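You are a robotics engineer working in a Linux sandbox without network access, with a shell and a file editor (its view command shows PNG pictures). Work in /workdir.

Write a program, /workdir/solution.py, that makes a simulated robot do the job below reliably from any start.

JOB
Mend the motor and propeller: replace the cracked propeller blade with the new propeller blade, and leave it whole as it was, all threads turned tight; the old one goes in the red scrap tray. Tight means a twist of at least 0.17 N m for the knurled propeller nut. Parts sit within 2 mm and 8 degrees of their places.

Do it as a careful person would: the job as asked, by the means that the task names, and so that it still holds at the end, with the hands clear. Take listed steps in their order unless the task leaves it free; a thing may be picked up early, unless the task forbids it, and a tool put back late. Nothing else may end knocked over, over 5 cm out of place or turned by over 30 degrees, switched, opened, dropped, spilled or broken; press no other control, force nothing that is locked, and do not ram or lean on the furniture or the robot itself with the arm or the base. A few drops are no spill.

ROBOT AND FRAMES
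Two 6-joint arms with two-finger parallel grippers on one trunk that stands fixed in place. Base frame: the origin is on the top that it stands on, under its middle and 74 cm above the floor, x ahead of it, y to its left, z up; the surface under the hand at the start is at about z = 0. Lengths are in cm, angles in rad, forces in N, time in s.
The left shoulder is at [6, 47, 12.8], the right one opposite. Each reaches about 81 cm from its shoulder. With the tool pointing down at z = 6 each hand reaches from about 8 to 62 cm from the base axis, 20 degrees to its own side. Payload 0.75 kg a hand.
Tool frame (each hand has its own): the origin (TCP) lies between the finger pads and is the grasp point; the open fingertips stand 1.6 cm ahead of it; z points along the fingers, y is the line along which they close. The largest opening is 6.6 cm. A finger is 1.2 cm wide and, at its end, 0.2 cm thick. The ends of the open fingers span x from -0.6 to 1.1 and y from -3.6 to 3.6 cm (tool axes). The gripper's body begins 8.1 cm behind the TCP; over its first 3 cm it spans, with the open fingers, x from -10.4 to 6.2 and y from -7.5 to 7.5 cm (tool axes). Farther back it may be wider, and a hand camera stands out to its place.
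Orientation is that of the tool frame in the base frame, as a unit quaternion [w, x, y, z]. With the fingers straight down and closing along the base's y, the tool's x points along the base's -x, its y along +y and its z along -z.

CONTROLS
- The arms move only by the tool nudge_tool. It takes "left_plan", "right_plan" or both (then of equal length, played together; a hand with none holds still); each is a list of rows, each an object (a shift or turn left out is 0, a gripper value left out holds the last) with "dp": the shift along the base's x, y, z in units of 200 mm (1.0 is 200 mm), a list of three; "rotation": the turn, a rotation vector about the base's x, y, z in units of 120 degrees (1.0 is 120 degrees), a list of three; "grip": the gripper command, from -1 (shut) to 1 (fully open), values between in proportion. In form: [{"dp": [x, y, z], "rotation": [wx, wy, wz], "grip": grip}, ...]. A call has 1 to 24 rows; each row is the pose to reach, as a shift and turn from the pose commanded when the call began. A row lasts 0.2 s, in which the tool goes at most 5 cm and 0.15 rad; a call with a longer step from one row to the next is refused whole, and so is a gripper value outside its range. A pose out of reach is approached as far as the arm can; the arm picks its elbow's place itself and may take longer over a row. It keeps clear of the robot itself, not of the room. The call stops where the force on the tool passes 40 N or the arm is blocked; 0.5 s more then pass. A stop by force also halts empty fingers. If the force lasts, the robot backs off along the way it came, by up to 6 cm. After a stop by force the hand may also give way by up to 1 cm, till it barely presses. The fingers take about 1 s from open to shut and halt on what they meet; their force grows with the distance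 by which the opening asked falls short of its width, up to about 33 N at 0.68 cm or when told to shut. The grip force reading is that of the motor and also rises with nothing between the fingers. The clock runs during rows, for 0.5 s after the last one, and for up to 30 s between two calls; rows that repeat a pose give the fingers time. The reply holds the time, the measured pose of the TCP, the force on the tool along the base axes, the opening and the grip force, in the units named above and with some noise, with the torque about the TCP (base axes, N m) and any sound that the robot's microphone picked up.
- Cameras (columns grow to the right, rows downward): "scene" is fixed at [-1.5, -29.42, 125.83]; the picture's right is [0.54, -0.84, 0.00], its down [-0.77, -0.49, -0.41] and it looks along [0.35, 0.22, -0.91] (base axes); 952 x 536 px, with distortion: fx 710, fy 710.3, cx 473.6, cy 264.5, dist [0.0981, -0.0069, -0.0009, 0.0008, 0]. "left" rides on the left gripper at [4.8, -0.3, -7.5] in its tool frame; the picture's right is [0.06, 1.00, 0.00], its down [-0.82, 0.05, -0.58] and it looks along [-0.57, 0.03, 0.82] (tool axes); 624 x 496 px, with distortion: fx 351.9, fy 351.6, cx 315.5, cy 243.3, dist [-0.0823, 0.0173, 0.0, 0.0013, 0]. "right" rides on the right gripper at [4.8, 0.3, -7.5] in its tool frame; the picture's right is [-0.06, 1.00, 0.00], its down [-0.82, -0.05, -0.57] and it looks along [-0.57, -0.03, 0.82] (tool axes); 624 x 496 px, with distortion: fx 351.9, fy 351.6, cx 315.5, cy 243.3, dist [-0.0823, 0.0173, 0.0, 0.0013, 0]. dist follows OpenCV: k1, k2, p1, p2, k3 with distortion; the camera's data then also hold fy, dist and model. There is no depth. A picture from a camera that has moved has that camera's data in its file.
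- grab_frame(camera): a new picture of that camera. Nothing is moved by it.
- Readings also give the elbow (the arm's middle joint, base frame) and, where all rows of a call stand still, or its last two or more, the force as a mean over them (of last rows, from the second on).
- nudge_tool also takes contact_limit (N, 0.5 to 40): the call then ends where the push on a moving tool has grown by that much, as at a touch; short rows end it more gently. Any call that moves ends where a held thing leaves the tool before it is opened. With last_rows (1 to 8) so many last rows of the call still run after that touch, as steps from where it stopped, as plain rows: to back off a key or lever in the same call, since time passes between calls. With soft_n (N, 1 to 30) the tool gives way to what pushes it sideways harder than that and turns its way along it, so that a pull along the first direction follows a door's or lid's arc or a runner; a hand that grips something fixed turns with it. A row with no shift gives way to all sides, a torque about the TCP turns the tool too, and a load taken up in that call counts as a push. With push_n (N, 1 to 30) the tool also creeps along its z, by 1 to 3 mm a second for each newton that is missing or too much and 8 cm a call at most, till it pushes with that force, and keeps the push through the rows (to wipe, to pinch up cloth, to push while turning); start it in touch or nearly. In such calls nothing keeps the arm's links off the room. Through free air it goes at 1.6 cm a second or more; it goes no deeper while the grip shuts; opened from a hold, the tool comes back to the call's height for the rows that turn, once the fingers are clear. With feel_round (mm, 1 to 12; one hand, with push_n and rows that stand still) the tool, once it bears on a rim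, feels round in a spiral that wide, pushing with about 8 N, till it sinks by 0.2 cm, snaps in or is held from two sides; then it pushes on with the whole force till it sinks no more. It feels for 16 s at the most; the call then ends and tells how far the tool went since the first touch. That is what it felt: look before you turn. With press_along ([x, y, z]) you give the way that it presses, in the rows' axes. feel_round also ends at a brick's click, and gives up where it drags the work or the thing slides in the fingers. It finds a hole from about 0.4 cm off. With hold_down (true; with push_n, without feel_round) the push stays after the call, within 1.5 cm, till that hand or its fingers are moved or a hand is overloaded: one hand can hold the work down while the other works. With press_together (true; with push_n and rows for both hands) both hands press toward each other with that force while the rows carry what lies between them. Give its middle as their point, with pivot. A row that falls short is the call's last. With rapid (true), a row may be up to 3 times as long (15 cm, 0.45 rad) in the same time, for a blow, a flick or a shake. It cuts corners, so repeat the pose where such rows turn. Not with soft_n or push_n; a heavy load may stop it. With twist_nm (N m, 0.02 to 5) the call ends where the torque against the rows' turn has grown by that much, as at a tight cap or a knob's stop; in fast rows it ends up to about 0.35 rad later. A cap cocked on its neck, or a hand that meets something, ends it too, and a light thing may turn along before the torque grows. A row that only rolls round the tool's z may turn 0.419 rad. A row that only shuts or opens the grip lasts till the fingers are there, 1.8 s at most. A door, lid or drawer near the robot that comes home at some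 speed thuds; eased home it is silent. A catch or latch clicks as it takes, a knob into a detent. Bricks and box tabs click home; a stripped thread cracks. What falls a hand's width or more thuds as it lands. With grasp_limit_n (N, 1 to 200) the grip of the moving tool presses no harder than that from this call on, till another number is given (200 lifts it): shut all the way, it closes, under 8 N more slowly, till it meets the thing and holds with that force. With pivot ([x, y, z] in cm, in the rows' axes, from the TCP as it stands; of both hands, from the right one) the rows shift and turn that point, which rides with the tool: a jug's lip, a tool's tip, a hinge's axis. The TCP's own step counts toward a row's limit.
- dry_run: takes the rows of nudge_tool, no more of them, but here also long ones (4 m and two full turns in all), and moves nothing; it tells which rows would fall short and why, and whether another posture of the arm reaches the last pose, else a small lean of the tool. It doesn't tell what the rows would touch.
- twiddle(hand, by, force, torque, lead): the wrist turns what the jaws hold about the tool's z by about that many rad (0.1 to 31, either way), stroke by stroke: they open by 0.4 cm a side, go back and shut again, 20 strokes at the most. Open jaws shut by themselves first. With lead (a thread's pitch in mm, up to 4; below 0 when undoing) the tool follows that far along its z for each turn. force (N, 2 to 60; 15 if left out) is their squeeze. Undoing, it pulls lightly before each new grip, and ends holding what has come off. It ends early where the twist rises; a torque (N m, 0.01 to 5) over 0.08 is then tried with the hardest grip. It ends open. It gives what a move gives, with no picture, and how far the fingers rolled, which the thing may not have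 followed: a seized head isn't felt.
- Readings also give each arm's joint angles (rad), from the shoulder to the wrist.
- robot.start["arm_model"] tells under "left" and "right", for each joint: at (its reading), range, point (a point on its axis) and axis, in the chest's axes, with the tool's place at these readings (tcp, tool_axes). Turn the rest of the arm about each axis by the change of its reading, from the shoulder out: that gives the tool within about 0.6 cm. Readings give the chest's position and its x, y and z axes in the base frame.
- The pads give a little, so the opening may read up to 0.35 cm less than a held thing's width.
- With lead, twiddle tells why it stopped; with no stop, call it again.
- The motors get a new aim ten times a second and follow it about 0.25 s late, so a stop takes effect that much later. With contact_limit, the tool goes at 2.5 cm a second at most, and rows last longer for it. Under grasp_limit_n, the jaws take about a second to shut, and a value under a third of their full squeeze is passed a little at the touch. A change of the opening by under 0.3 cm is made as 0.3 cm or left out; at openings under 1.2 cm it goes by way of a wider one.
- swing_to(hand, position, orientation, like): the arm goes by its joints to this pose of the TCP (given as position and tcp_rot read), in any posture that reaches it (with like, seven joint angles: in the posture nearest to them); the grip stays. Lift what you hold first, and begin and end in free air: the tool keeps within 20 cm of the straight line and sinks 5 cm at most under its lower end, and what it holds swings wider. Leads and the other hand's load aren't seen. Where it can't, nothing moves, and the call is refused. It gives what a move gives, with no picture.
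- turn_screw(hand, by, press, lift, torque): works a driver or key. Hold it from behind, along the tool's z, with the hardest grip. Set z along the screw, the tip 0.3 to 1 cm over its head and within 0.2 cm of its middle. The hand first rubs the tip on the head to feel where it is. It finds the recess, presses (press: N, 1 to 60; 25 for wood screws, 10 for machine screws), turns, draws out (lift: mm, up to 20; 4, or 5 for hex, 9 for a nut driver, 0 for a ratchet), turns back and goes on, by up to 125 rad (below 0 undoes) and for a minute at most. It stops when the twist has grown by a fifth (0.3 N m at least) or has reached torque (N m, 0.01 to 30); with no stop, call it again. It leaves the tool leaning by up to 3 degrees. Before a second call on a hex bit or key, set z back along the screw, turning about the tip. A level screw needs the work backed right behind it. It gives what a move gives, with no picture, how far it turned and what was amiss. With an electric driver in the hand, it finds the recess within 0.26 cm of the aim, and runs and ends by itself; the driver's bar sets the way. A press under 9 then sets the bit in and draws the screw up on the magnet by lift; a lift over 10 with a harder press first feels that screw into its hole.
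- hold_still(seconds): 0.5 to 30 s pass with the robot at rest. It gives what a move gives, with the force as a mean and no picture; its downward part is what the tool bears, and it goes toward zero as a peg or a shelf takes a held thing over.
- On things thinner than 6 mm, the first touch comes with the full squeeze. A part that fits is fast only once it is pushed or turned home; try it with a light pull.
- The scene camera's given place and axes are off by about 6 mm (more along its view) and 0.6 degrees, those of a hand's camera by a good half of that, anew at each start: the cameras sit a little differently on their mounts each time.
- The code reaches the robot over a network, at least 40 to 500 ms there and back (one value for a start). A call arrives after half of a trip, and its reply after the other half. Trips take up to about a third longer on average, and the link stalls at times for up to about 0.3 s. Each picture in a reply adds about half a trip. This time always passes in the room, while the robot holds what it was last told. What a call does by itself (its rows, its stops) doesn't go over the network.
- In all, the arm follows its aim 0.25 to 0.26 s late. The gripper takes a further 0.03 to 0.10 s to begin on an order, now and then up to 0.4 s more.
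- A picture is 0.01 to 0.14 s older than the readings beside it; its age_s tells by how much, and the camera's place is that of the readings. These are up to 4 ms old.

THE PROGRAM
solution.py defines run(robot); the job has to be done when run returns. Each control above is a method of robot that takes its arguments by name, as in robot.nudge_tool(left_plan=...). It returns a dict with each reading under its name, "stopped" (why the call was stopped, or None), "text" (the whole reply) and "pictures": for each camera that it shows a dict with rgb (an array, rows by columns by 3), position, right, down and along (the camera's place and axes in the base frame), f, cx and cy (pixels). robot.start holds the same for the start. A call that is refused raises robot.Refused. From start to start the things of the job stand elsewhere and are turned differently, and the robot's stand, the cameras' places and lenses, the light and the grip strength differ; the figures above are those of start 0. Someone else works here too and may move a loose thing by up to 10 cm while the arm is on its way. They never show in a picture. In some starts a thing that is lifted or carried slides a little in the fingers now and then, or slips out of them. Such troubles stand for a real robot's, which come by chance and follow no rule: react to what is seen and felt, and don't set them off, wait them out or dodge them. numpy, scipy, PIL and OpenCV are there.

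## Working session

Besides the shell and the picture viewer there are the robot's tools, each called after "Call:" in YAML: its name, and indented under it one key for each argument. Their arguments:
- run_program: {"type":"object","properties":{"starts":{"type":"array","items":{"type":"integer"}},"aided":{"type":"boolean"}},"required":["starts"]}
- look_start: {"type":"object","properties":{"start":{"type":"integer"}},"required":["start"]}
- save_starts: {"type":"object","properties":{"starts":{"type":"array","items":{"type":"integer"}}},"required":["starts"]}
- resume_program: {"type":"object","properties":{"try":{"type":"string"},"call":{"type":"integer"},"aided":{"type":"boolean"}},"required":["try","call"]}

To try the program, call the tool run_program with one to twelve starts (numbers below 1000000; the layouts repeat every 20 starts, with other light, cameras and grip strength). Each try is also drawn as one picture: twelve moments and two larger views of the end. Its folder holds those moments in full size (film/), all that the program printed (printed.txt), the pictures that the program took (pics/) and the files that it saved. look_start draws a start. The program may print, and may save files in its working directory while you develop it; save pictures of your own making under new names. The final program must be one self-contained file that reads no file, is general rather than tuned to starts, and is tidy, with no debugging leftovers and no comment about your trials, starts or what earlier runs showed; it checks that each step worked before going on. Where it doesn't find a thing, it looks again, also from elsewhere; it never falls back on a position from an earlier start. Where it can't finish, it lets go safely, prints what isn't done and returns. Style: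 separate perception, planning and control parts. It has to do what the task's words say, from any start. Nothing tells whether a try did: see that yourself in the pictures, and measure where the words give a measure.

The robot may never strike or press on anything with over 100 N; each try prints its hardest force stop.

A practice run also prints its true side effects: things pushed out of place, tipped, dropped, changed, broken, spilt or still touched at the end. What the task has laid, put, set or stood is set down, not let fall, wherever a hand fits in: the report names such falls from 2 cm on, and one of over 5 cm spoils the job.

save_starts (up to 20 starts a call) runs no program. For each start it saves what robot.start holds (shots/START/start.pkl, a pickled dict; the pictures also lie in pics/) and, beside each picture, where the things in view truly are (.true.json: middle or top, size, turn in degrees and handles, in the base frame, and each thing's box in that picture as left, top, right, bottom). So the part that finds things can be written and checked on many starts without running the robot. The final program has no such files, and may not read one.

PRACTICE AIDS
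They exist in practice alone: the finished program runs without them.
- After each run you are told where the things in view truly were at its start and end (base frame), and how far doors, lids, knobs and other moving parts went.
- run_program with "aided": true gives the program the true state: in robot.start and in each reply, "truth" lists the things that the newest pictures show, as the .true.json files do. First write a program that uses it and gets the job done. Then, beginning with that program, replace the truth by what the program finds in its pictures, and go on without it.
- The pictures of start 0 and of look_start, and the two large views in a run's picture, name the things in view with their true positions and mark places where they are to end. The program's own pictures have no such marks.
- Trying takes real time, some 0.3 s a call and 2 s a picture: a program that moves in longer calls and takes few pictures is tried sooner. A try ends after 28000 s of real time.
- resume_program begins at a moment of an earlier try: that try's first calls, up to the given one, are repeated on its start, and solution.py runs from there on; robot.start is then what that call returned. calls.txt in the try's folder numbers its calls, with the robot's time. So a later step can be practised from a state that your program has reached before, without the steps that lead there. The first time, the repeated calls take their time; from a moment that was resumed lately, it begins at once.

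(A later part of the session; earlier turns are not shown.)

Call:
run_program:
  starts: [188,189,190,191,192,193,194,195,196,197,198,199]
  aided: true

```text
start 188: the program ran to its end; ended at 1155 s after 875 calls; force stops 0; side effects: none; picture: runs/077_start188/film.png
truly, at the start (base frame, cm): black cross mount middle [33.0, -1.5, 4.8], turned -90.0 degrees; red motor bell middle [33.0, -1.5, 8.8], turned -90.0 degrees; silver drive collar middle [33.0, -1.5, 8.2], turned -90.0 degrees; grey propeller hub middle [33.0, -1.5, 9.2], turned 180.0 degrees; propeller blade middle [41.5, 16.4, 1.5], turned -90.0 degrees; propeller blade middle [36.1, -6.8, 9.3], turned -60.0 degrees; propeller blade middle [36.1, 3.8, 9.3], turned 60.0 degrees; blue hub plate middle [33.0, -1.5, 10.1], turned -90.0 degrees; white spinner back plate middle [33.0, -1.5, 10.9], turned -90.0 degrees; orange spinner middle [33.0, -1.5, 13.3], turned -90.0 degrees; cracked propeller blade middle [26.9, -1.5, 9.3], turned -180.0 degrees; red scrap tray top [45.5, -20.5, 1.6], turned 90.0 degrees; motor stand middle [33.0, -1.5, 3.0], turned -90.0 degrees; red scrap tray middle [45.5, -20.5, 2.3], turned -90.0 degrees; motor building board middle [37.0, -1.5, 0.6], turned -90.0 degrees; blue club t-shirt middle [30.0, -48.2, 5.3], its own corners (two of the hem, then the upper outer ends) [[42.1, -46.1, 5.5], [41.7, -52.6, 5.0], [33.0, -55.3, 5.1], [33.5, -41.0, 5.3]], the middle of its top edge [42.6, -48.2, 4.9], 27% lying open
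truly, at the end (base frame, cm): black cross mount middle [32.8, -1.2, 4.8], turned -90.0 degrees; red motor bell middle [32.8, -1.2, 8.8], turned -97.0 degrees; silver drive collar middle [32.7, -1.1, 8.2], turned -91.0 degrees; grey propeller hub middle [32.7, -1.1, 9.2], turned -179.0 degrees; propeller blade middle [26.6, -1.1, 9.3], turned 179.0 degrees; propeller blade middle [35.7, -6.5, 9.3], turned -61.0 degrees; propeller blade middle [35.9, 4.1, 9.3], turned 58.0 degrees; blue hub plate middle [32.7, -1.2, 10.1], turned -81.0 degrees; white spinner back plate middle [32.7, -1.2, 10.9], turned -98.0 degrees; orange spinner middle [32.8, -1.2, 13.3], turned -88.0 degrees; cracked propeller blade middle [44.8, -20.8, 1.9], turned 98.0 degrees; red scrap tray top [45.7, -20.3, 1.6], turned 90.0 degrees; red scrap tray middle [45.7, -20.3, 2.3], turned -90.0 degrees; blue club t-shirt middle [30.0, -48.2, 5.3], its own corners (two of the hem, then the upper outer ends) [[42.1, -46.1, 5.5], [41.7, -52.6, 5.0], [33.0, -55.3, 5.1], [33.5, -41.0, 5.3]], the middle of its top edge [42.6, -48.2, 4.9], 27% lying open; motor stand middle [32.8, -1.3, 3.0], turned -90.0 degrees; folded blue t-shirt middle [31.0, -48.8, 3.1], turned -89.0 degrees
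END #875 t1155 p83

start 189: the program ran to its end; ended at 1040 s after 819 calls; force stops 0; side effects: none; picture: runs/077_start189/film.png
truly, at the start (base frame, cm): black cross mount middle [33.0, -1.5, 4.8], turned -90.0 degrees; red motor bell middle [33.0, -1.5, 8.8], turned -90.0 degrees; silver drive collar middle [33.0, -1.5, 8.2], turned -90.0 degrees; grey propeller hub middle [33.0, -1.5, 9.2], turned -180.0 degrees; propeller blade middle [41.5, 16.4, 1.5], turned -90.0 degrees; propeller blade middle [36.1, -6.8, 9.3], turned -60.0 degrees; propeller blade middle [36.1, 3.8, 9.3], turned 60.0 degrees; blue hub plate middle [33.0, -1.5, 10.1], turned -90.0 degrees; white spinner back plate middle [33.0, -1.5, 10.9], turned -90.0 degrees; orange spinner middle [33.0, -1.5, 13.3], turned -90.0 degrees; cracked propeller blade middle [26.9, -1.5, 9.3], turned -180.0 degrees; red scrap tray top [45.5, -20.5, 1.6], turned 90.0 degrees; red scrap tray middle [45.5, -20.5, 2.3], turned -90.0 degrees; motor stand middle [33.0, -1.5, 3.0], turned -90.0 degrees; motor building board middle [37.0, -1.5, 0.6], turned -90.0 degrees; blue club t-shirt middle [30.1, -48.2, 5.3], its own corners (two of the hem, then the upper outer ends) [[42.1, -46.1, 5.5], [41.7, -52.6, 5.0], [33.0, -55.2, 5.1], [33.5, -41.0, 5.3]], the middle of its top edge [42.6, -48.2, 4.9], 27% lying open
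truly, at the end (base frame, cm): black cross mount middle [32.8, -1.4, 4.8], turned -90.0 degrees; red motor bell middle [32.8, -1.3, 8.8], turned -90.0 degrees; silver drive collar middle [32.8, -1.4, 8.2], turned -90.0 degrees; grey propeller hub middle [32.8, -1.4, 9.2], turned 180.0 degrees; propeller blade middle [26.6, -1.3, 9.3], turned 179.0 degrees; propeller blade middle [35.8, -6.7, 9.3], turned -60.0 degrees; propeller blade middle [35.8, 3.9, 9.3], turned 60.0 degrees; blue hub plate middle [32.7, -1.3, 10.1], turned -91.0 degrees; white spinner back plate middle [32.8, -1.3, 10.9], turned -91.0 degrees; orange spinner middle [32.8, -1.3, 13.3], turned -90.0 degrees; cracked propeller blade middle [45.2, -21.0, 1.9], turned 98.0 degrees; red scrap tray top [45.6, -20.4, 1.6], turned 90.0 degrees; red scrap tray middle [45.6, -20.4, 2.3], turned -90.0 degrees; blue club t-shirt middle [30.1, -48.2, 5.3], its own corners (two of the hem, then the upper outer ends) [[42.1, -46.1, 5.5], [41.7, -52.6, 5.0], [33.0, -55.2, 5.1], [33.5, -41.0, 5.3]], the middle of its top edge [42.6, -48.2, 4.9], 27% lying open; motor stand middle [32.9, -1.4, 3.0], turned -90.0 degrees; folded blue t-shirt middle [31.0, -48.8, 3.1], turned -89.0 degrees
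END #819 t1040 p81

start 190: the program ran to its end; ended at 1357 s after 837 calls; force stops 0; side effects: none; picture: runs/077_start190/film.png
truly, at the start (base frame, cm): black cross mount middle [33.0, -1.5, 4.8], turned -90.0 degrees; red motor bell middle [33.0, -1.5, 8.8], turned -90.0 degrees; silver drive collar middle [33.0, -1.5, 8.2], turned -90.0 degrees; grey propeller hub middle [33.0, -1.5, 9.2], turned 180.0 degrees; propeller blade middle [41.5, 16.4, 1.5], turned -90.0 degrees; propeller blade middle [36.1, -6.8, 9.3], turned -60.0 degrees; propeller blade middle [36.1, 3.8, 9.3], turned 60.0 degrees; blue hub plate middle [33.0, -1.5, 10.1], turned -90.0 degrees; white spinner back plate middle [33.0, -1.5, 10.9], turned -90.0 degrees; orange spinner middle [33.0, -1.5, 13.3], turned -90.0 degrees; cracked propeller blade middle [26.9, -1.5, 9.3], turned -180.0 degrees; red scrap tray top [45.5, -20.5, 1.6], turned 90.0 degrees; motor stand middle [33.0, -1.5, 3.0], turned -90.0 degrees; red scrap tray middle [45.5, -20.5, 2.3], turned -90.0 degrees; motor building board middle [37.0, -1.5, 0.6], turned -90.0 degrees; motor leaflet middle [66.5, -1.5, 13.3], turned -90.0 degrees
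truly, at the end (base frame, cm): black cross mount middle [32.8, -1.3, 4.8], turned -90.0 degrees; red motor bell middle [32.8, -1.2, 8.8], turned -90.0 degrees; silver drive collar middle [32.8, -1.3, 8.2], turned -89.0 degrees; grey propeller hub middle [32.8, -1.2, 9.2], turned 180.0 degrees; propeller blade middle [26.7, -1.3, 9.3], turned -179.0 degrees; propeller blade middle [35.8, -6.5, 9.3], turned -60.0 degrees; propeller blade middle [35.9, 4.1, 9.3], turned 59.0 degrees; blue hub plate middle [32.8, -1.2, 10.1], turned -93.0 degrees; white spinner back plate middle [32.8, -1.2, 10.9], turned -94.0 degrees; orange spinner middle [32.8, -1.2, 13.3], turned -92.0 degrees; cracked propeller blade middle [44.8, -21.0, 1.9], turned 100.0 degrees; red scrap tray top [45.6, -20.4, 1.6], turned 90.0 degrees; red scrap tray middle [45.6, -20.4, 2.3], turned -90.0 degrees; blue club t-shirt middle [30.0, -48.2, 5.3], its own corners (two of the hem, then the upper outer ends) [[42.1, -46.1, 5.5], [41.7, -52.6, 5.0], [33.0, -55.3, 5.1], [33.5, -41.0, 5.3]], the middle of its top edge [42.6, -48.2, 4.9], 27% lying open; motor stand middle [32.9, -1.4, 3.0], turned -90.0 degrees; folded blue t-shirt middle [31.0, -48.8, 3.1], turned -89.0 degrees
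END #837 t1356 p82

start 191: the program ran to its end; ended at 2045 s after 1278 calls; force stops 0; side effects: none; picture: runs/077_start191/film.png
truly, at the start (base frame, cm): black cross mount middle [33.0, -6.5, 4.8], turned -90.0 degrees; red motor bell middle [33.0, -6.5, 8.8], turned -90.0 degrees; silver drive collar middle [33.0, -6.5, 8.2], turned -90.0 degrees; grey propeller hub middle [33.0, -6.5, 9.2], turned 180.0 degrees; propeller blade middle [41.5, 11.4, 1.5], turned -90.0 degrees; propeller blade middle [36.1, -11.8, 9.3], turned -60.0 degrees; propeller blade middle [36.1, -1.2, 9.3], turned 60.0 degrees; blue hub plate middle [33.0, -6.5, 10.1], turned -90.0 degrees; white spinner back plate middle [33.0, -6.5, 10.9], turned -90.0 degrees; orange spinner middle [33.0, -6.5, 13.3], turned -90.0 degrees; cracked propeller blade middle [26.9, -6.5, 9.3], turned -180.0 degrees; red scrap tray top [45.5, -25.5, 1.6], turned 90.0 degrees; motor stand middle [33.0, -6.5, 3.0], turned -90.0 degrees; motor building board middle [37.0, -6.5, 0.6], turned -90.0 degrees; red scrap tray middle [45.5, -25.5, 2.3], turned -90.0 degrees; motor leaflet middle [66.6, -6.7, 13.3], turned -91.0 degrees
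truly, at the end (base frame, cm): black cross mount middle [32.7, -6.3, 4.8], turned -90.0 degrees; red motor bell middle [32.6, -6.3, 8.8], turned -95.0 degrees; silver drive collar middle [32.6, -6.3, 8.2], turned -91.0 degrees; grey propeller hub middle [32.6, -6.3, 9.2], turned 179.0 degrees; propeller blade middle [26.5, -6.3, 9.3], turned -180.0 degrees; propeller blade middle [35.7, -11.6, 9.3], turned -59.0 degrees; propeller blade middle [35.7, -1.0, 9.3], turned 60.0 degrees; blue hub plate middle [32.6, -6.3, 10.1], turned -96.0 degrees; white spinner back plate middle [32.6, -6.3, 10.9], turned -96.0 degrees; orange spinner middle [32.6, -6.3, 13.3], turned -110.0 degrees; cracked propeller blade middle [44.7, -25.8, 1.9], turned 99.0 degrees; red scrap tray top [45.3, -25.3, 1.6], turned 90.0 degrees; red scrap tray middle [45.3, -25.3, 2.3], turned -90.0 degrees; blue club t-shirt middle [30.0, -53.2, 5.3], its own corners (two of the hem, then the upper outer ends) [[42.1, -51.1, 5.5], [41.7, -57.6, 5.0], [33.0, -60.3, 5.1], [33.5, -46.0, 5.3]], the middle of its top edge [42.6, -53.2, 4.9], 27% lying open; motor stand middle [32.7, -6.3, 3.0], turned -90.0 degrees; folded blue t-shirt middle [31.0, -53.8, 3.1], turned -89.0 degrees
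Trying again: the nut does not go onto the shaft.
   lost nut [ 0.09  0.09 13.3 ] 2.3 # 700
Trying again: the spinner does not snap on.
   lost spinner [ 0.19 -0.24 10.36] 4.75 # 1055
Trying again: a blade is not where it was at first.
END #1278 t2045 p104

start 192: the program ran to its end; ended at 1063 s after 795 calls; force stops 0; side effects: none; picture: runs/077_start192/film.png
truly, at the start (base frame, cm): black cross mount middle [33.0, -1.5, 4.8], turned -90.0 degrees; red motor bell middle [33.0, -1.5, 8.8], turned -90.0 degrees; silver drive collar middle [33.0, -1.5, 8.2], turned -90.0 degrees; grey propeller hub middle [33.0, -1.5, 9.2], turned -180.0 degrees; propeller blade middle [41.5, 16.4, 1.5], turned -90.0 degrees; propeller blade middle [36.1, -6.8, 9.3], turned -60.0 degrees; propeller blade middle [36.1, 3.8, 9.3], turned 60.0 degrees; blue hub plate middle [33.0, -1.5, 10.1], turned -90.0 degrees; white spinner back plate middle [33.0, -1.5, 10.9], turned -90.0 degrees; orange spinner middle [33.0, -1.5, 13.3], turned -90.0 degrees; cracked propeller blade middle [26.9, -1.5, 9.3], turned 180.0 degrees; red scrap tray top [47.0, -2.2, 1.6], turned -75.0 degrees; motor stand middle [33.0, -1.5, 3.0], turned -90.0 degrees; motor building board middle [37.0, -1.5, 0.6], turned -90.0 degrees; red scrap tray middle [47.0, -2.2, 2.3], turned 105.0 degrees; motor leaflet middle [66.8, 6.4, 13.3], turned -90.0 degrees
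truly, at the end (base frame, cm): black cross mount middle [32.8, -1.3, 4.8], turned -90.0 degrees; red motor bell middle [32.8, -1.2, 8.8], turned -91.0 degrees; silver drive collar middle [32.8, -1.2, 8.2], turned -86.0 degrees; grey propeller hub middle [32.8, -1.2, 9.2], turned -180.0 degrees; propeller blade middle [26.7, -1.2, 9.3], turned 180.0 degrees; propeller blade middle [35.9, -6.5, 9.3], turned -60.0 degrees; propeller blade middle [36.0, 4.1, 9.3], turned 59.0 degrees; blue hub plate middle [32.8, -1.1, 10.1], turned -95.0 degrees; white spinner back plate middle [32.8, -1.1, 10.9], turned -96.0 degrees; orange spinner middle [32.8, -1.2, 13.3], turned -93.0 degrees; cracked propeller blade middle [46.2, -2.9, 1.9], turned 114.0 degrees; red scrap tray top [46.7, -2.2, 1.6], turned -77.0 degrees; blue club t-shirt middle [30.1, -48.2, 5.3], its own corners (two of the hem, then the upper outer ends) [[42.1, -46.1, 5.5], [41.7, -52.6, 5.0], [33.0, -55.2, 5.1], [33.5, -41.0, 5.3]], the middle of its top edge [42.6, -48.2, 4.9], 27% lying open; motor stand middle [32.9, -1.3, 3.0], turned -90.0 degrees; folded blue t-shirt middle [31.0, -48.8, 3.1], turned -89.0 degrees; folded blue t-shirt middle [31.9, -48.3, 1.0], turned -91.0 degrees
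END #795 t1063 p82

start 193: the program ran to its end; ended at 1139 s after 833 calls; force stops 0; side effects: none; picture: runs/077_start193/film.png
truly, at the start (base frame, cm): black cross mount middle [33.0, -1.5, 4.8], turned -90.0 degrees; red motor bell middle [33.0, -1.5, 8.8], turned -90.0 degrees; silver drive collar middle [33.0, -1.5, 8.2], turned -90.0 degrees; grey propeller hub middle [33.0, -1.5, 9.2], turned 180.0 degrees; propeller blade middle [41.5, 16.4, 1.5], turned -90.0 degrees; propeller blade middle [36.1, -6.8, 9.3], turned -60.0 degrees; propeller blade middle [36.1, 3.8, 9.3], turned 60.0 degrees; blue hub plate middle [33.0, -1.5, 10.1], turned -90.0 degrees; white spinner back plate middle [33.0, -1.5, 10.9], turned -90.0 degrees; orange spinner middle [33.0, -1.5, 13.3], turned -90.0 degrees; cracked propeller blade middle [26.9, -1.5, 9.3], turned 180.0 degrees; red scrap tray top [46.4, -1.6, 1.6], turned -119.0 degrees; motor stand middle [33.0, -1.5, 3.0], turned -90.0 degrees; motor building board middle [37.0, -1.5, 0.6], turned -90.0 degrees; red scrap tray middle [46.4, -1.6, 2.3], turned 61.0 degrees; motor leaflet middle [66.9, -3.2, 13.3], turned -91.0 degrees
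truly, at the end (base frame, cm): black cross mount middle [32.8, -1.3, 4.8], turned -90.0 degrees; red motor bell middle [32.8, -1.2, 8.8], turned -91.0 degrees; silver drive collar middle [32.8, -1.2, 8.2], turned -90.0 degrees; grey propeller hub middle [32.8, -1.2, 9.2], turned 179.0 degrees; propeller blade middle [26.6, -1.2, 9.3], turned 179.0 degrees; propeller blade middle [35.8, -6.5, 9.3], turned -60.0 degrees; propeller blade middle [35.9, 4.0, 9.3], turned 59.0 degrees; blue hub plate middle [32.8, -1.2, 10.1], turned -83.0 degrees; white spinner back plate middle [32.8, -1.2, 10.9], turned -93.0 degrees; orange spinner middle [32.8, -1.2, 13.3], turned -91.0 degrees; cracked propeller blade middle [45.8, -1.4, 1.9], turned 69.0 degrees; red scrap tray top [46.3, -1.5, 1.6], turned -119.0 degrees; blue club t-shirt middle [30.0, -48.2, 5.3], its own corners (two of the hem, then the upper outer ends) [[42.1, -46.1, 5.5], [41.7, -52.6, 5.0], [33.0, -55.3, 5.1], [33.5, -41.0, 5.3]], the middle of its top edge [42.6, -48.2, 4.9], 27% lying open; motor stand middle [32.9, -1.3, 3.0], turned -90.0 degrees; folded blue t-shirt middle [31.0, -48.8, 3.1], turned -89.0 degrees; motor building board middle [36.9, -1.4, 0.6], turned -90.0 degrees
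END #833 t1139 p86

start 194: the program ran to its end; ended at 995 s after 775 calls; force stops 0; side effects: none; picture: runs/077_start194/film.png
truly, at the start (base frame, cm): black cross mount middle [33.0, -1.5, 4.8], turned -90.0 degrees; red motor bell middle [33.0, -1.5, 8.8], turned -90.0 degrees; silver drive collar middle [33.0, -1.5, 8.2], turned -90.0 degrees; grey propeller hub middle [33.0, -1.5, 9.2], turned -180.0 degrees; propeller blade middle [41.5, 16.4, 1.5], turned -90.0 degrees; propeller blade middle [36.1, -6.8, 9.3], turned -60.0 degrees; propeller blade middle [36.1, 3.8, 9.3], turned 60.0 degrees; blue hub plate middle [33.0, -1.5, 10.1], turned -90.0 degrees; white spinner back plate middle [33.0, -1.5, 10.9], turned -90.0 degrees; orange spinner middle [33.0, -1.5, 13.3], turned -90.0 degrees; cracked propeller blade middle [26.9, -1.5, 9.3], turned -180.0 degrees; red scrap tray top [45.5, -20.5, 1.6], turned 90.0 degrees; motor stand middle [33.0, -1.5, 3.0], turned -90.0 degrees; motor building board middle [37.0, -1.5, 0.6], turned -90.0 degrees; red scrap tray middle [45.5, -20.5, 2.3], turned -90.0 degrees; blue club t-shirt middle [30.1, -48.2, 5.3], its own corners (two of the hem, then the upper outer ends) [[42.1, -46.1, 5.5], [41.7, -52.6, 5.0], [33.0, -55.2, 5.1], [33.5, -41.0, 5.3]], the middle of its top edge [42.6, -48.2, 4.9], 27% lying open
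truly, at the end (base frame, cm): black cross mount middle [32.9, -1.2, 4.8], turned -90.0 degrees; red motor bell middle [32.9, -1.1, 8.8], turned -91.0 degrees; silver drive collar middle [32.8, -1.1, 8.2], turned -91.0 degrees; grey propeller hub middle [32.8, -1.1, 9.2], turned -180.0 degrees; propeller blade middle [26.7, -1.0, 9.3], turned 179.0 degrees; propeller blade middle [35.8, -6.4, 9.3], turned -60.0 degrees; propeller blade middle [36.0, 4.1, 9.3], turned 59.0 degrees; blue hub plate middle [32.9, -1.2, 10.1], turned -89.0 degrees; white spinner back plate middle [32.9, -1.1, 10.9], turned -89.0 degrees; orange spinner middle [32.9, -1.1, 13.3], turned -94.0 degrees; cracked propeller blade middle [44.8, -20.9, 1.9], turned 101.0 degrees; red scrap tray top [45.9, -20.2, 1.6], turned 90.0 degrees; red scrap tray middle [45.9, -20.2, 2.3], turned -90.0 degrees; blue club t-shirt middle [30.1, -48.2, 5.3], its own corners (two of the hem, then the upper outer ends) [[42.1, -46.1, 5.5], [41.7, -52.6, 5.0], [33.0, -55.2, 5.1], [33.5, -41.0, 5.3]], the middle of its top edge [42.6, -48.2, 4.9], 27% lying open; motor stand middle [32.9, -1.2, 3.0], turned -90.0 degrees; folded blue t-shirt middle [31.0, -48.8, 3.1], turned -89.0 degrees
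END #775 t995 p79

start 195: the program ran to its end; ended at 1202 s after 764 calls; force stops 0; side effects: none; picture: runs/077_start195/film.png
truly, at the start (base frame, cm): black cross mount middle [33.0, -1.5, 4.8], turned -90.0 degrees; red motor bell middle [33.0, -1.5, 8.8], turned -90.0 degrees; silver drive collar middle [33.0, -1.5, 8.2], turned -90.0 degrees; grey propeller hub middle [33.0, -1.5, 9.2], turned -180.0 degrees; propeller blade middle [41.5, 16.4, 1.5], turned -90.0 degrees; propeller blade middle [36.1, -6.8, 9.3], turned -60.0 degrees; propeller blade middle [36.1, 3.8, 9.3], turned 60.0 degrees; blue hub plate middle [33.0, -1.5, 10.1], turned -90.0 degrees; white spinner back plate middle [33.0, -1.5, 10.9], turned -90.0 degrees; orange spinner middle [33.0, -1.5, 13.3], turned -90.0 degrees; cracked propeller blade middle [26.9, -1.5, 9.3], turned 180.0 degrees; red scrap tray top [38.0, -14.9, 1.6], turned -3.0 degrees; red scrap tray middle [38.0, -14.9, 2.3], turned 177.0 degrees; motor stand middle [33.0, -1.5, 3.0], turned -90.0 degrees; motor building board middle [37.0, -1.5, 0.6], turned -90.0 degrees; motor leaflet middle [67.1, -3.1, 13.3], turned -88.0 degrees
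truly, at the end (base frame, cm): black cross mount middle [32.9, -1.2, 4.8], turned -90.0 degrees; copper wound stator middle [32.8, -1.2, 5.6], turned -88.0 degrees; red motor bell middle [32.8, -1.1, 8.8], turned -21.0 degrees; silver drive collar middle [32.8, -1.1, 8.2], turned -18.0 degrees; grey propeller hub middle [32.8, -1.1, 9.2], turned -111.0 degrees; propeller blade middle [37.6, -4.8, 3.3], turned -81.0 degrees; propeller blade middle [38.8, -0.3, 9.3], turned 7.0 degrees; propeller blade middle [29.0, 3.7, 9.3], turned 127.0 degrees; blue hub plate middle [32.7, -1.1, 10.1], turned -22.0 degrees; white spinner back plate middle [32.7, -1.1, 10.9], turned -22.0 degrees; brass washer middle [32.8, -1.1, 11.7], turned -23.0 degrees; knurled propeller nut middle [32.8, -1.1, 12.5], turned 173.0 degrees; orange spinner middle [23.7, -25.4, 3.7], turned 33.0 degrees; cracked propeller blade middle [36.7, -15.1, 1.9], turned -8.0 degrees; red scrap tray top [38.0, -14.5, 1.6], turned -3.0 degrees; motor stand middle [32.9, -1.2, 3.0], turned -90.0 degrees
FAILED 20 764 Unfinished('the propeller does not turn') drive:2099|attempt:1425|turn_back:1531|turn_rotor:1542

start 196: the program ran to its end; ended at 1014 s after 794 calls; force stops 0; side effects: none; picture: runs/077_start196/film.png
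truly, at the start (base frame, cm): black cross mount middle [33.0, -1.5, 4.8], turned -90.0 degrees; red motor bell middle [33.0, -1.5, 8.8], turned -90.0 degrees; silver drive collar middle [33.0, -1.5, 8.2], turned -90.0 degrees; grey propeller hub middle [33.0, -1.5, 9.2], turned 180.0 degrees; propeller blade middle [41.5, 16.4, 1.5], turned -90.0 degrees; propeller blade middle [36.1, -6.8, 9.3], turned -60.0 degrees; propeller blade middle [36.1, 3.8, 9.3], turned 60.0 degrees; blue hub plate middle [33.0, -1.5, 10.1], turned -90.0 degrees; white spinner back plate middle [33.0, -1.5, 10.9], turned -90.0 degrees; orange spinner middle [33.0, -1.5, 13.3], turned -90.0 degrees; cracked propeller blade middle [26.9, -1.5, 9.3], turned -180.0 degrees; red scrap tray top [45.5, -20.5, 1.6], turned 90.0 degrees; red scrap tray middle [45.5, -20.5, 2.3], turned -90.0 degrees; motor stand middle [33.0, -1.5, 3.0], turned -90.0 degrees; motor building board middle [37.0, -1.5, 0.6], turned -90.0 degrees; blue club t-shirt middle [30.0, -48.2, 5.3], its own corners (two of the hem, then the upper outer ends) [[42.1, -46.1, 5.5], [41.7, -52.6, 5.0], [33.0, -55.3, 5.1], [33.5, -41.0, 5.3]], the middle of its top edge [42.6, -48.2, 4.9], 27% lying open
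truly, at the end (base frame, cm): black cross mount middle [32.9, -1.3, 4.8], turned -90.0 degrees; red motor bell middle [32.9, -1.2, 8.8], turned -88.0 degrees; silver drive collar middle [32.8, -1.2, 8.2], turned -88.0 degrees; grey propeller hub middle [32.8, -1.2, 9.2], turned -179.0 degrees; propeller blade middle [26.7, -1.2, 9.3], turned 180.0 degrees; propeller blade middle [35.9, -6.5, 9.3], turned -60.0 degrees; propeller blade middle [35.9, 4.1, 9.3], turned 59.0 degrees; blue hub plate middle [32.8, -1.2, 10.1], turned -79.0 degrees; white spinner back plate middle [32.9, -1.2, 10.9], turned -91.0 degrees; orange spinner middle [32.9, -1.2, 13.3], turned -88.0 degrees; cracked propeller blade middle [44.8, -20.8, 1.9], turned 97.0 degrees; red scrap tray top [45.6, -20.3, 1.6], turned 90.0 degrees; red scrap tray middle [45.6, -20.3, 2.3], turned -90.0 degrees; blue club t-shirt middle [30.0, -48.2, 5.3], its own corners (two of the hem, then the upper outer ends) [[42.1, -46.1, 5.5], [41.7, -52.6, 5.0], [33.0, -55.3, 5.1], [33.5, -41.0, 5.3]], the middle of its top edge [42.6, -48.2, 4.9], 27% lying open; motor stand middle [32.9, -1.3, 3.0], turned -90.0 degrees; folded blue t-shirt middle [31.0, -48.8, 3.1], turned -89.0 degrees
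END #794 t1014 p81

start 197: the program ran to its end; ended at 1093 s after 876 calls; force stops 0; side effects: none; picture: runs/077_start197/film.png
truly, at the start (base frame, cm): black cross mount middle [33.0, -1.5, 4.8], turned -90.0 degrees; red motor bell middle [33.0, -1.5, 8.8], turned -90.0 degrees; silver drive collar middle [33.0, -1.5, 8.2], turned -90.0 degrees; grey propeller hub middle [33.0, -1.5, 9.2], turned 180.0 degrees; propeller blade middle [41.5, 16.4, 1.5], turned -90.0 degrees; propeller blade middle [36.1, -6.8, 9.3], turned -60.0 degrees; propeller blade middle [36.1, 3.8, 9.3], turned 60.0 degrees; blue hub plate middle [33.0, -1.5, 10.1], turned -90.0 degrees; white spinner back plate middle [33.0, -1.5, 10.9], turned -90.0 degrees; orange spinner middle [33.0, -1.5, 13.3], turned -90.0 degrees; cracked propeller blade middle [26.9, -1.5, 9.3], turned -180.0 degrees; red scrap tray top [45.5, -20.5, 1.6], turned 90.0 degrees; motor stand middle [33.0, -1.5, 3.0], turned -90.0 degrees; motor building board middle [37.0, -1.5, 0.6], turned -90.0 degrees; red scrap tray middle [45.5, -20.5, 2.3], turned -90.0 degrees; motor leaflet middle [66.1, -4.4, 13.3], turned -88.0 degrees
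truly, at the end (base frame, cm): black cross mount middle [32.9, -1.4, 4.8], turned -90.0 degrees; red motor bell middle [32.8, -1.3, 8.8], turned -98.0 degrees; silver drive collar middle [32.8, -1.3, 8.2], turned -97.0 degrees; grey propeller hub middle [32.8, -1.3, 9.2], turned -180.0 degrees; propeller blade middle [26.7, -1.3, 9.3], turned 179.0 degrees; propeller blade middle [35.9, -6.6, 9.3], turned -60.0 degrees; propeller blade middle [35.9, 4.0, 9.3], turned 60.0 degrees; blue hub plate middle [32.8, -1.3, 10.1], turned -98.0 degrees; white spinner back plate middle [32.8, -1.3, 10.9], turned -106.0 degrees; orange spinner middle [32.8, -1.3, 13.3], turned -99.0 degrees; cracked propeller blade middle [44.5, -21.2, 1.9], turned 99.0 degrees; red scrap tray top [45.5, -20.4, 1.6], turned 90.0 degrees; red scrap tray middle [45.5, -20.4, 2.3], turned -90.0 degrees; blue club t-shirt middle [30.0, -48.2, 5.3], its own corners (two of the hem, then the upper outer ends) [[42.1, -46.1, 5.5], [41.7, -52.6, 5.0], [33.0, -55.3, 5.1], [33.5, -41.0, 5.3]], the middle of its top edge [42.6, -48.2, 4.9], 27% lying open; motor stand middle [32.9, -1.4, 3.0], turned -90.0 degrees; folded blue t-shirt middle [31.0, -48.8, 3.1], turned -89.0 degrees
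END #876 t1093 p90

start 198: the program ran to its end; ended at 1104 s after 877 calls; force stops 0; side effects: none; picture: runs/077_start198/film.png
truly, at the start (base frame, cm): black cross mount middle [33.0, -6.5, 4.8], turned -90.0 degrees; red motor bell middle [33.0, -6.5, 8.8], turned -90.0 degrees; silver drive collar middle [33.0, -6.5, 8.2], turned -90.0 degrees; grey propeller hub middle [33.0, -6.5, 9.2], turned 180.0 degrees; propeller blade middle [41.5, 11.4, 1.5], turned -90.0 degrees; propeller blade middle [36.1, -11.8, 9.3], turned -60.0 degrees; propeller blade middle [36.1, -1.2, 9.3], turned 60.0 degrees; blue hub plate middle [33.0, -6.5, 10.1], turned -90.0 degrees; white spinner back plate middle [33.0, -6.5, 10.9], turned -90.0 degrees; orange spinner middle [33.0, -6.5, 13.3], turned -90.0 degrees; cracked propeller blade middle [26.9, -6.5, 9.3], turned -180.0 degrees; red scrap tray top [45.5, -25.5, 1.6], turned 90.0 degrees; motor stand middle [33.0, -6.5, 3.0], turned -90.0 degrees; motor building board middle [37.0, -6.5, 0.6], turned -90.0 degrees; red scrap tray middle [45.5, -25.5, 2.3], turned -90.0 degrees; blue club t-shirt middle [30.0, -53.2, 5.3], its own corners (two of the hem, then the upper outer ends) [[42.1, -51.1, 5.5], [41.7, -57.6, 5.0], [33.0, -60.3, 5.1], [33.5, -46.0, 5.3]], the middle of its top edge [42.6, -53.2, 4.9], 27% lying open
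truly, at the end (base frame, cm): black cross mount middle [32.9, -6.4, 4.8], turned -90.0 degrees; red motor bell middle [32.8, -6.4, 8.8], turned -89.0 degrees; silver drive collar middle [32.8, -6.4, 8.2], turned -89.0 degrees; grey propeller hub middle [32.8, -6.4, 9.2], turned -179.0 degrees; propeller blade middle [26.7, -6.4, 9.3], turned 180.0 degrees; propeller blade middle [35.9, -11.7, 9.3], turned -59.0 degrees; propeller blade middle [35.9, -1.1, 9.3], turned 59.0 degrees; blue hub plate middle [32.8, -6.4, 10.1], turned -88.0 degrees; white spinner back plate middle [32.8, -6.4, 10.9], turned -88.0 degrees; orange spinner middle [32.8, -6.4, 13.3], turned -90.0 degrees; cracked propeller blade middle [44.9, -25.9, 1.9], turned 99.0 degrees; red scrap tray top [45.7, -25.4, 1.6], turned 90.0 degrees; red scrap tray middle [45.7, -25.4, 2.3], turned -90.0 degrees; blue club t-shirt middle [30.0, -53.2, 5.3], its own corners (two of the hem, then the upper outer ends) [[42.1, -51.1, 5.5], [41.7, -57.6, 5.0], [33.0, -60.3, 5.1], [33.5, -46.0, 5.3]], the middle of its top edge [42.6, -53.2, 4.9], 27% lying open; motor stand middle [32.9, -6.4, 3.0], turned -90.0 degrees; folded blue t-shirt middle [31.0, -53.8, 3.1], turned -89.0 degrees
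END #877 t1104 p80

start 199: the program ran to its end; ended at 1068 s after 861 calls; force stops 0; side effects: none; picture: runs/077_start199/film.png
truly, at the start (base frame, cm): black cross mount middle [33.0, -1.5, 4.8], turned -90.0 degrees; red motor bell middle [33.0, -1.5, 8.8], turned -90.0 degrees; silver drive collar middle [33.0, -1.5, 8.2], turned -90.0 degrees; grey propeller hub middle [33.0, -1.5, 9.2], turned 180.0 degrees; propeller blade middle [41.5, 16.4, 1.5], turned -90.0 degrees; propeller blade middle [36.1, -6.8, 9.3], turned -60.0 degrees; propeller blade middle [36.1, 3.8, 9.3], turned 60.0 degrees; blue hub plate middle [33.0, -1.5, 10.1], turned -90.0 degrees; white spinner back plate middle [33.0, -1.5, 10.9], turned -90.0 degrees; orange spinner middle [33.0, -1.5, 13.3], turned -90.0 degrees; cracked propeller blade middle [26.9, -1.5, 9.3], turned -180.0 degrees; red scrap tray top [45.5, -20.5, 1.6], turned 90.0 degrees; motor stand middle [33.0, -1.5, 3.0], turned -90.0 degrees; motor building board middle [37.0, -1.5, 0.6], turned -90.0 degrees; red scrap tray middle [45.5, -20.5, 2.3], turned -90.0 degrees; blue club t-shirt middle [30.0, -48.2, 5.3], its own corners (two of the hem, then the upper outer ends) [[42.1, -46.1, 5.5], [41.7, -52.6, 5.0], [33.0, -55.3, 5.1], [33.5, -41.0, 5.3]], the middle of its top edge [42.6, -48.2, 4.9], 27% lying open
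truly, at the end (base frame, cm): black cross mount middle [32.9, -1.4, 4.8], turned -90.0 degrees; red motor bell middle [32.9, -1.3, 8.8], turned -89.0 degrees; silver drive collar middle [32.9, -1.3, 8.2], turned -89.0 degrees; grey propeller hub middle [32.9, -1.3, 9.2], turned -179.0 degrees; propeller blade middle [26.7, -1.3, 9.3], turned 179.0 degrees; propeller blade middle [35.9, -6.6, 9.3], turned -60.0 degrees; propeller blade middle [36.0, 4.0, 9.3], turned 59.0 degrees; blue hub plate middle [33.0, -1.3, 10.1], turned -91.0 degrees; white spinner back plate middle [33.0, -1.3, 10.9], turned -92.0 degrees; orange spinner middle [32.9, -1.3, 13.3], turned -89.0 degrees; cracked propeller blade middle [45.1, -20.7, 1.9], turned 97.0 degrees; red scrap tray top [45.9, -20.3, 1.6], turned 90.0 degrees; red scrap tray middle [45.9, -20.3, 2.3], turned -90.0 degrees; blue club t-shirt middle [30.0, -48.2, 5.3], its own corners (two of the hem, then the upper outer ends) [[42.1, -46.1, 5.5], [41.7, -52.6, 5.0], [33.0, -55.3, 5.1], [33.5, -41.0, 5.3]], the middle of its top edge [42.6, -48.2, 4.9], 27% lying open; motor stand middle [32.9, -1.4, 3.0], turned -90.0 degrees; folded blue t-shirt middle [31.0, -48.8, 3.1], turned -89.0 degrees
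END #861 t1068 p81
```

```bash
cd /workdir; sed -n '/\[10\]/,$p' runs/077_start195/log.txt | cut -c1-420
```

```text
[10] hold the hub down #283 t470 p30
   284 bear 0 [ 0.5 -4.4  0.8]
   299 bear 8 [ 0.3 -1.2  5.3]
   300 grip l 0.66
   301 bear 12 [ 1.3 -5.1 12.3]
[11] scrap the cracked blade #301 t495 p32
   304 hub [0.   0.17 9.8 ] -55.72
   306 hub [0.01 0.17 9.8 ] -55.97
   313 grip r 1.42
   333 ease False err [-0.19  0.03  1.74] push 7.8 thing [ -0.93 -13.11   2.73]
   336 see cracked blade 3 (array([ -1.21, -13.23,   2.47]), -7)
   T  | or bell [-0.1  0.4  8.8] y34 t1 | rey hub [-0.1  0.3  9.2] y-59 t1 | blade [-17.1 -18.2   0.3] y-91 t5 | blade [3.  5.6 9.1] y60 t4 | blade [-6.2  0.4  9.2] y179 t4 | d blade [  3.8 -13.7   1.9] y-8 t5 | r stand [0.  0.2 3. ] y-90 t0
[12] fit the new blade #336 t538 p40
   340 see new blade 3 (array([-16.95, -13.46,   0.88]), -90)
   342 see new blade 1 (array([-16.98, -13.12,   0.88]), -90)
   346 ease False err [-0.12 -0.15  0.86] push 5.5 pinch [-17.11 -13.89   0.11]
   346 floor [0.01 0.01 0.08]
   350 grip r 1.06
   354 hub [-0.02  0.15  9.8 ] -58.33
   357 hub [-0.02  0.16  9.8 ] -58.41
   373 ease False err [-0.06  0.09  0.05] push 4.3 thing [ 0.63 -0.92 10.36]
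   377 grip r 0.0
   387 ease False err [0.02 0.08 0.03] push 5.1 pinch [ 0.69 -0.93  9.78]
   T  | or bell [-0.1  0.4  8.8] y34 t1 | rey hub [-0.1  0.4  9.2] y-55 t1 | blade [ 2.6 -4.3  5.5] y-63 t52 | blade [2.4 6.  9.2] y66 t3 | blade [-6.2 -0.1  9.2] y-176 t3 | d blade [  3.8 -13.7   1.9] y-8 t5 | r stand [0.  0.2 3. ] y-90 t0
[13] let go of the hub #390 t614 p45
   392 bear 0 [-0.1 -0.8 -1. ]
[14] put on the hub plate #400 t637 p45
   403 see hub plate 3 (array([  4.51, -24.39,   1.12]), 0)
   405 see hub plate 1 (array([  4.53, -24.38,   1.14]), 0)
   410 ease False err [-0.03 -0.06  1.15] push 6.8 pinch [  4.49 -24.44   1.3 ]
   410 floor [-0.01  0.04  0.16]
   418 grip r 4.26
   424 held [0.21 0.   1.85] [-0.2  0.2 -0.1] shaft [ 0.01  0.05 13.  ]
   436 ease True err [ 0.04  0.02 -0.06] push -0.51 thing [ 0.02  0.04 12.44]
   448 ease False err [0.07 0.09 0.47] push 4.73 thing [0.05 0.07 9.87]
   452 on motor hub plate [0.01 0.02 9.85]
   T  | or bell [-0.1  0.3  8.8] y33 t0 | rey hub [-0.1  0.3  9.2] y-57 t0 | blade [ 2.6 -4.4  5.5] y-62 t52 | blade [2.6 5.8 9.2] y65 t4 | blade [-6.2  0.1  9.1] y-179 t4 | d blade [  3.8 -13.7   1.9] y-8 t5 | r stand [0.  0.2 3. ] y-90 t0
[15] put on the back plate #452 t704 p49
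   455 see back plate 3 (array([ -9.11, -12.28,   1.2 ]), 0)
   457 see back plate 1 (array([ -9.1 , -12.26,   1.21]), 0)
   461 ease False err [-0.02 -0.03  1.36] push 3.75 pinch [ -9.13 -12.3    1.36]
   461 floor [-0.01  0.04  0.16]
   462 grip r 4.85
   466 UNSETTLED [0.03 0.17 0.28] [4.5 4.9 3. ]
   467 held [0.33 0.01 1.67] [0.3 0.1 1.3] shaft [-0.01  0.01 13.  ]
   478 ease True err [-0.02  0.03 -0.01] push -0.69 thing [-0.05  0.01 12.49]
   489 ease False err [0.09 0.05 0.43] push 5.12 thing [ 0.01  0.   10.52]
   493 on motor back plate [-0.04 -0.04 10.56]
[16] put on the washer #493 t758 p53
   496 see washer 3 (array([ -2.04, -25.81,   1.18]), 0)
   498 see washer 1 (array([ -2.02, -25.83,   1.17]), 0)
   503 ease False err [-0.05 -0.09  1.27] push 4.98 pinch [ -2.08 -25.93   1.33]
   503 floor [-0.01  0.04  0.17]
   505 grip r 1.68
   510 held [ 0.28 -0.06  1.64] [ 0.2 -0.4 -0.8] shaft [-0.02 -0.   13.  ]
   525 ease True err [ 0.   -0.02 -0.21] push 0.28 thing [-0.04 -0.06 12.29]
   531 ease False err [0.04 0.08 0.45] push 5.15 thing [-0.01 -0.   11.45]
   535 on motor washer [-0.02 -0.   11.58]
   T  | or bell [-0.1  0.3  8.8] y34 t0 | rey hub [-0.1  0.3  9.2] y-56 t0 | blade [ 2.7 -4.4  5.4] y-63 t52 | blade [2.5 5.9 9.2] y66 t2 | blade [-6.2  0.1  9.2] y-179 t2 | d blade [  3.7 -13.7   1.9] y-8 t5 | r stand [0.  0.2 3. ] y-90 t0
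[17] hold the bell again #535 t813 p57
   556 grip l 4.12
   557 bear 17 [ 1.7 -1.7 17.5]
[18] screw the nut tight #557 t850 p61
   559 see nut 3 (array([ -7.35, -18.62,   1.2 ]), 0)
   561 see nut 1 (array([ -7.33, -18.61,   1.24]), 0)
   566 ease False err [-0.15 -0.2   1.11] push 3.7 pinch [ -7.61 -19.03   1.31]
   566 floor [-0.01 -0.01  0.03]
   571 grip r 2.34
   579 held [ 0.02 -0.02  1.61] [149.    0.5  -0.3] shaft [-0.12  0.06 13.  ]
   586 ease False err [-0.01  0.05  0.2 ] push 4.44 thing [-0.15  0.08 12.7 ]
   597 on motor nut [-0.06  0.09 12.76]
   601 grip r 2.34
   608 grip r 2.34
   614 grip r 2.34
   621 grip r 2.34
   628 grip r 2.38
   635 grip r 2.38
   643 grip r 2.38
  STOP 644 stopped in row 4 (right hand): the torque grew by the amount asked; the commande
   646 bear 17 [ 2.8 -2.  20. ]
   650 on motor nut [-0.08  0.04 12.1 ]
   653 grip r 2.34
   654 twist 0.14 0.2
   655 twist 0.24 0.22
   656 twist 0.34 0.3
   657 twist 0.43 0.33
   nut turn 37.94
[19] let go of the bell #659 t1023 p66
   661 bear 0 [0.9 0.6 1.5]
[20] turn the propeller back #668 t1044 p66
   670 blades [ 70. 190. 310.]
   682 ease True err [-0.02 -0.   -0.13] push -0.46 pinch [ 3.67 -4.49  8.37]
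   690 blades [  8. 128. 248.]
   694 UNSETTLED [-0.02  0.13  0.27] [3.1 3.7 1.6]
   703 ease True err [ 0.02 -0.16 -0.11] push 0.43 pinch [-2.19 -5.59  8.4 ]
   709 blades [  8. 128. 248.]
   722 ease True err [-0.   -0.05 -0.  ] push -0.32 pinch [-2.2  -5.48  8.51]
   729 blades [  8. 128. 248.]
   741 ease True err [-0.15 -0.09 -0.14] push -0.56 pinch [-2.36 -5.53  8.37]
   747 blades [  8. 128. 248.]
   751 UNSETTLED [ 0.01 -0.12 -0.29] [-4.7 -7.5 -2. ]
   760 ease True err [-0.17 -0.03 -0.32] push -0.24 pinch [-2.38 -5.47  8.19]
FAILED 20 764 Unfinished('the propeller does not turn') drive:2099|attempt:1425|turn_back:1531|turn_rotor:1542
```

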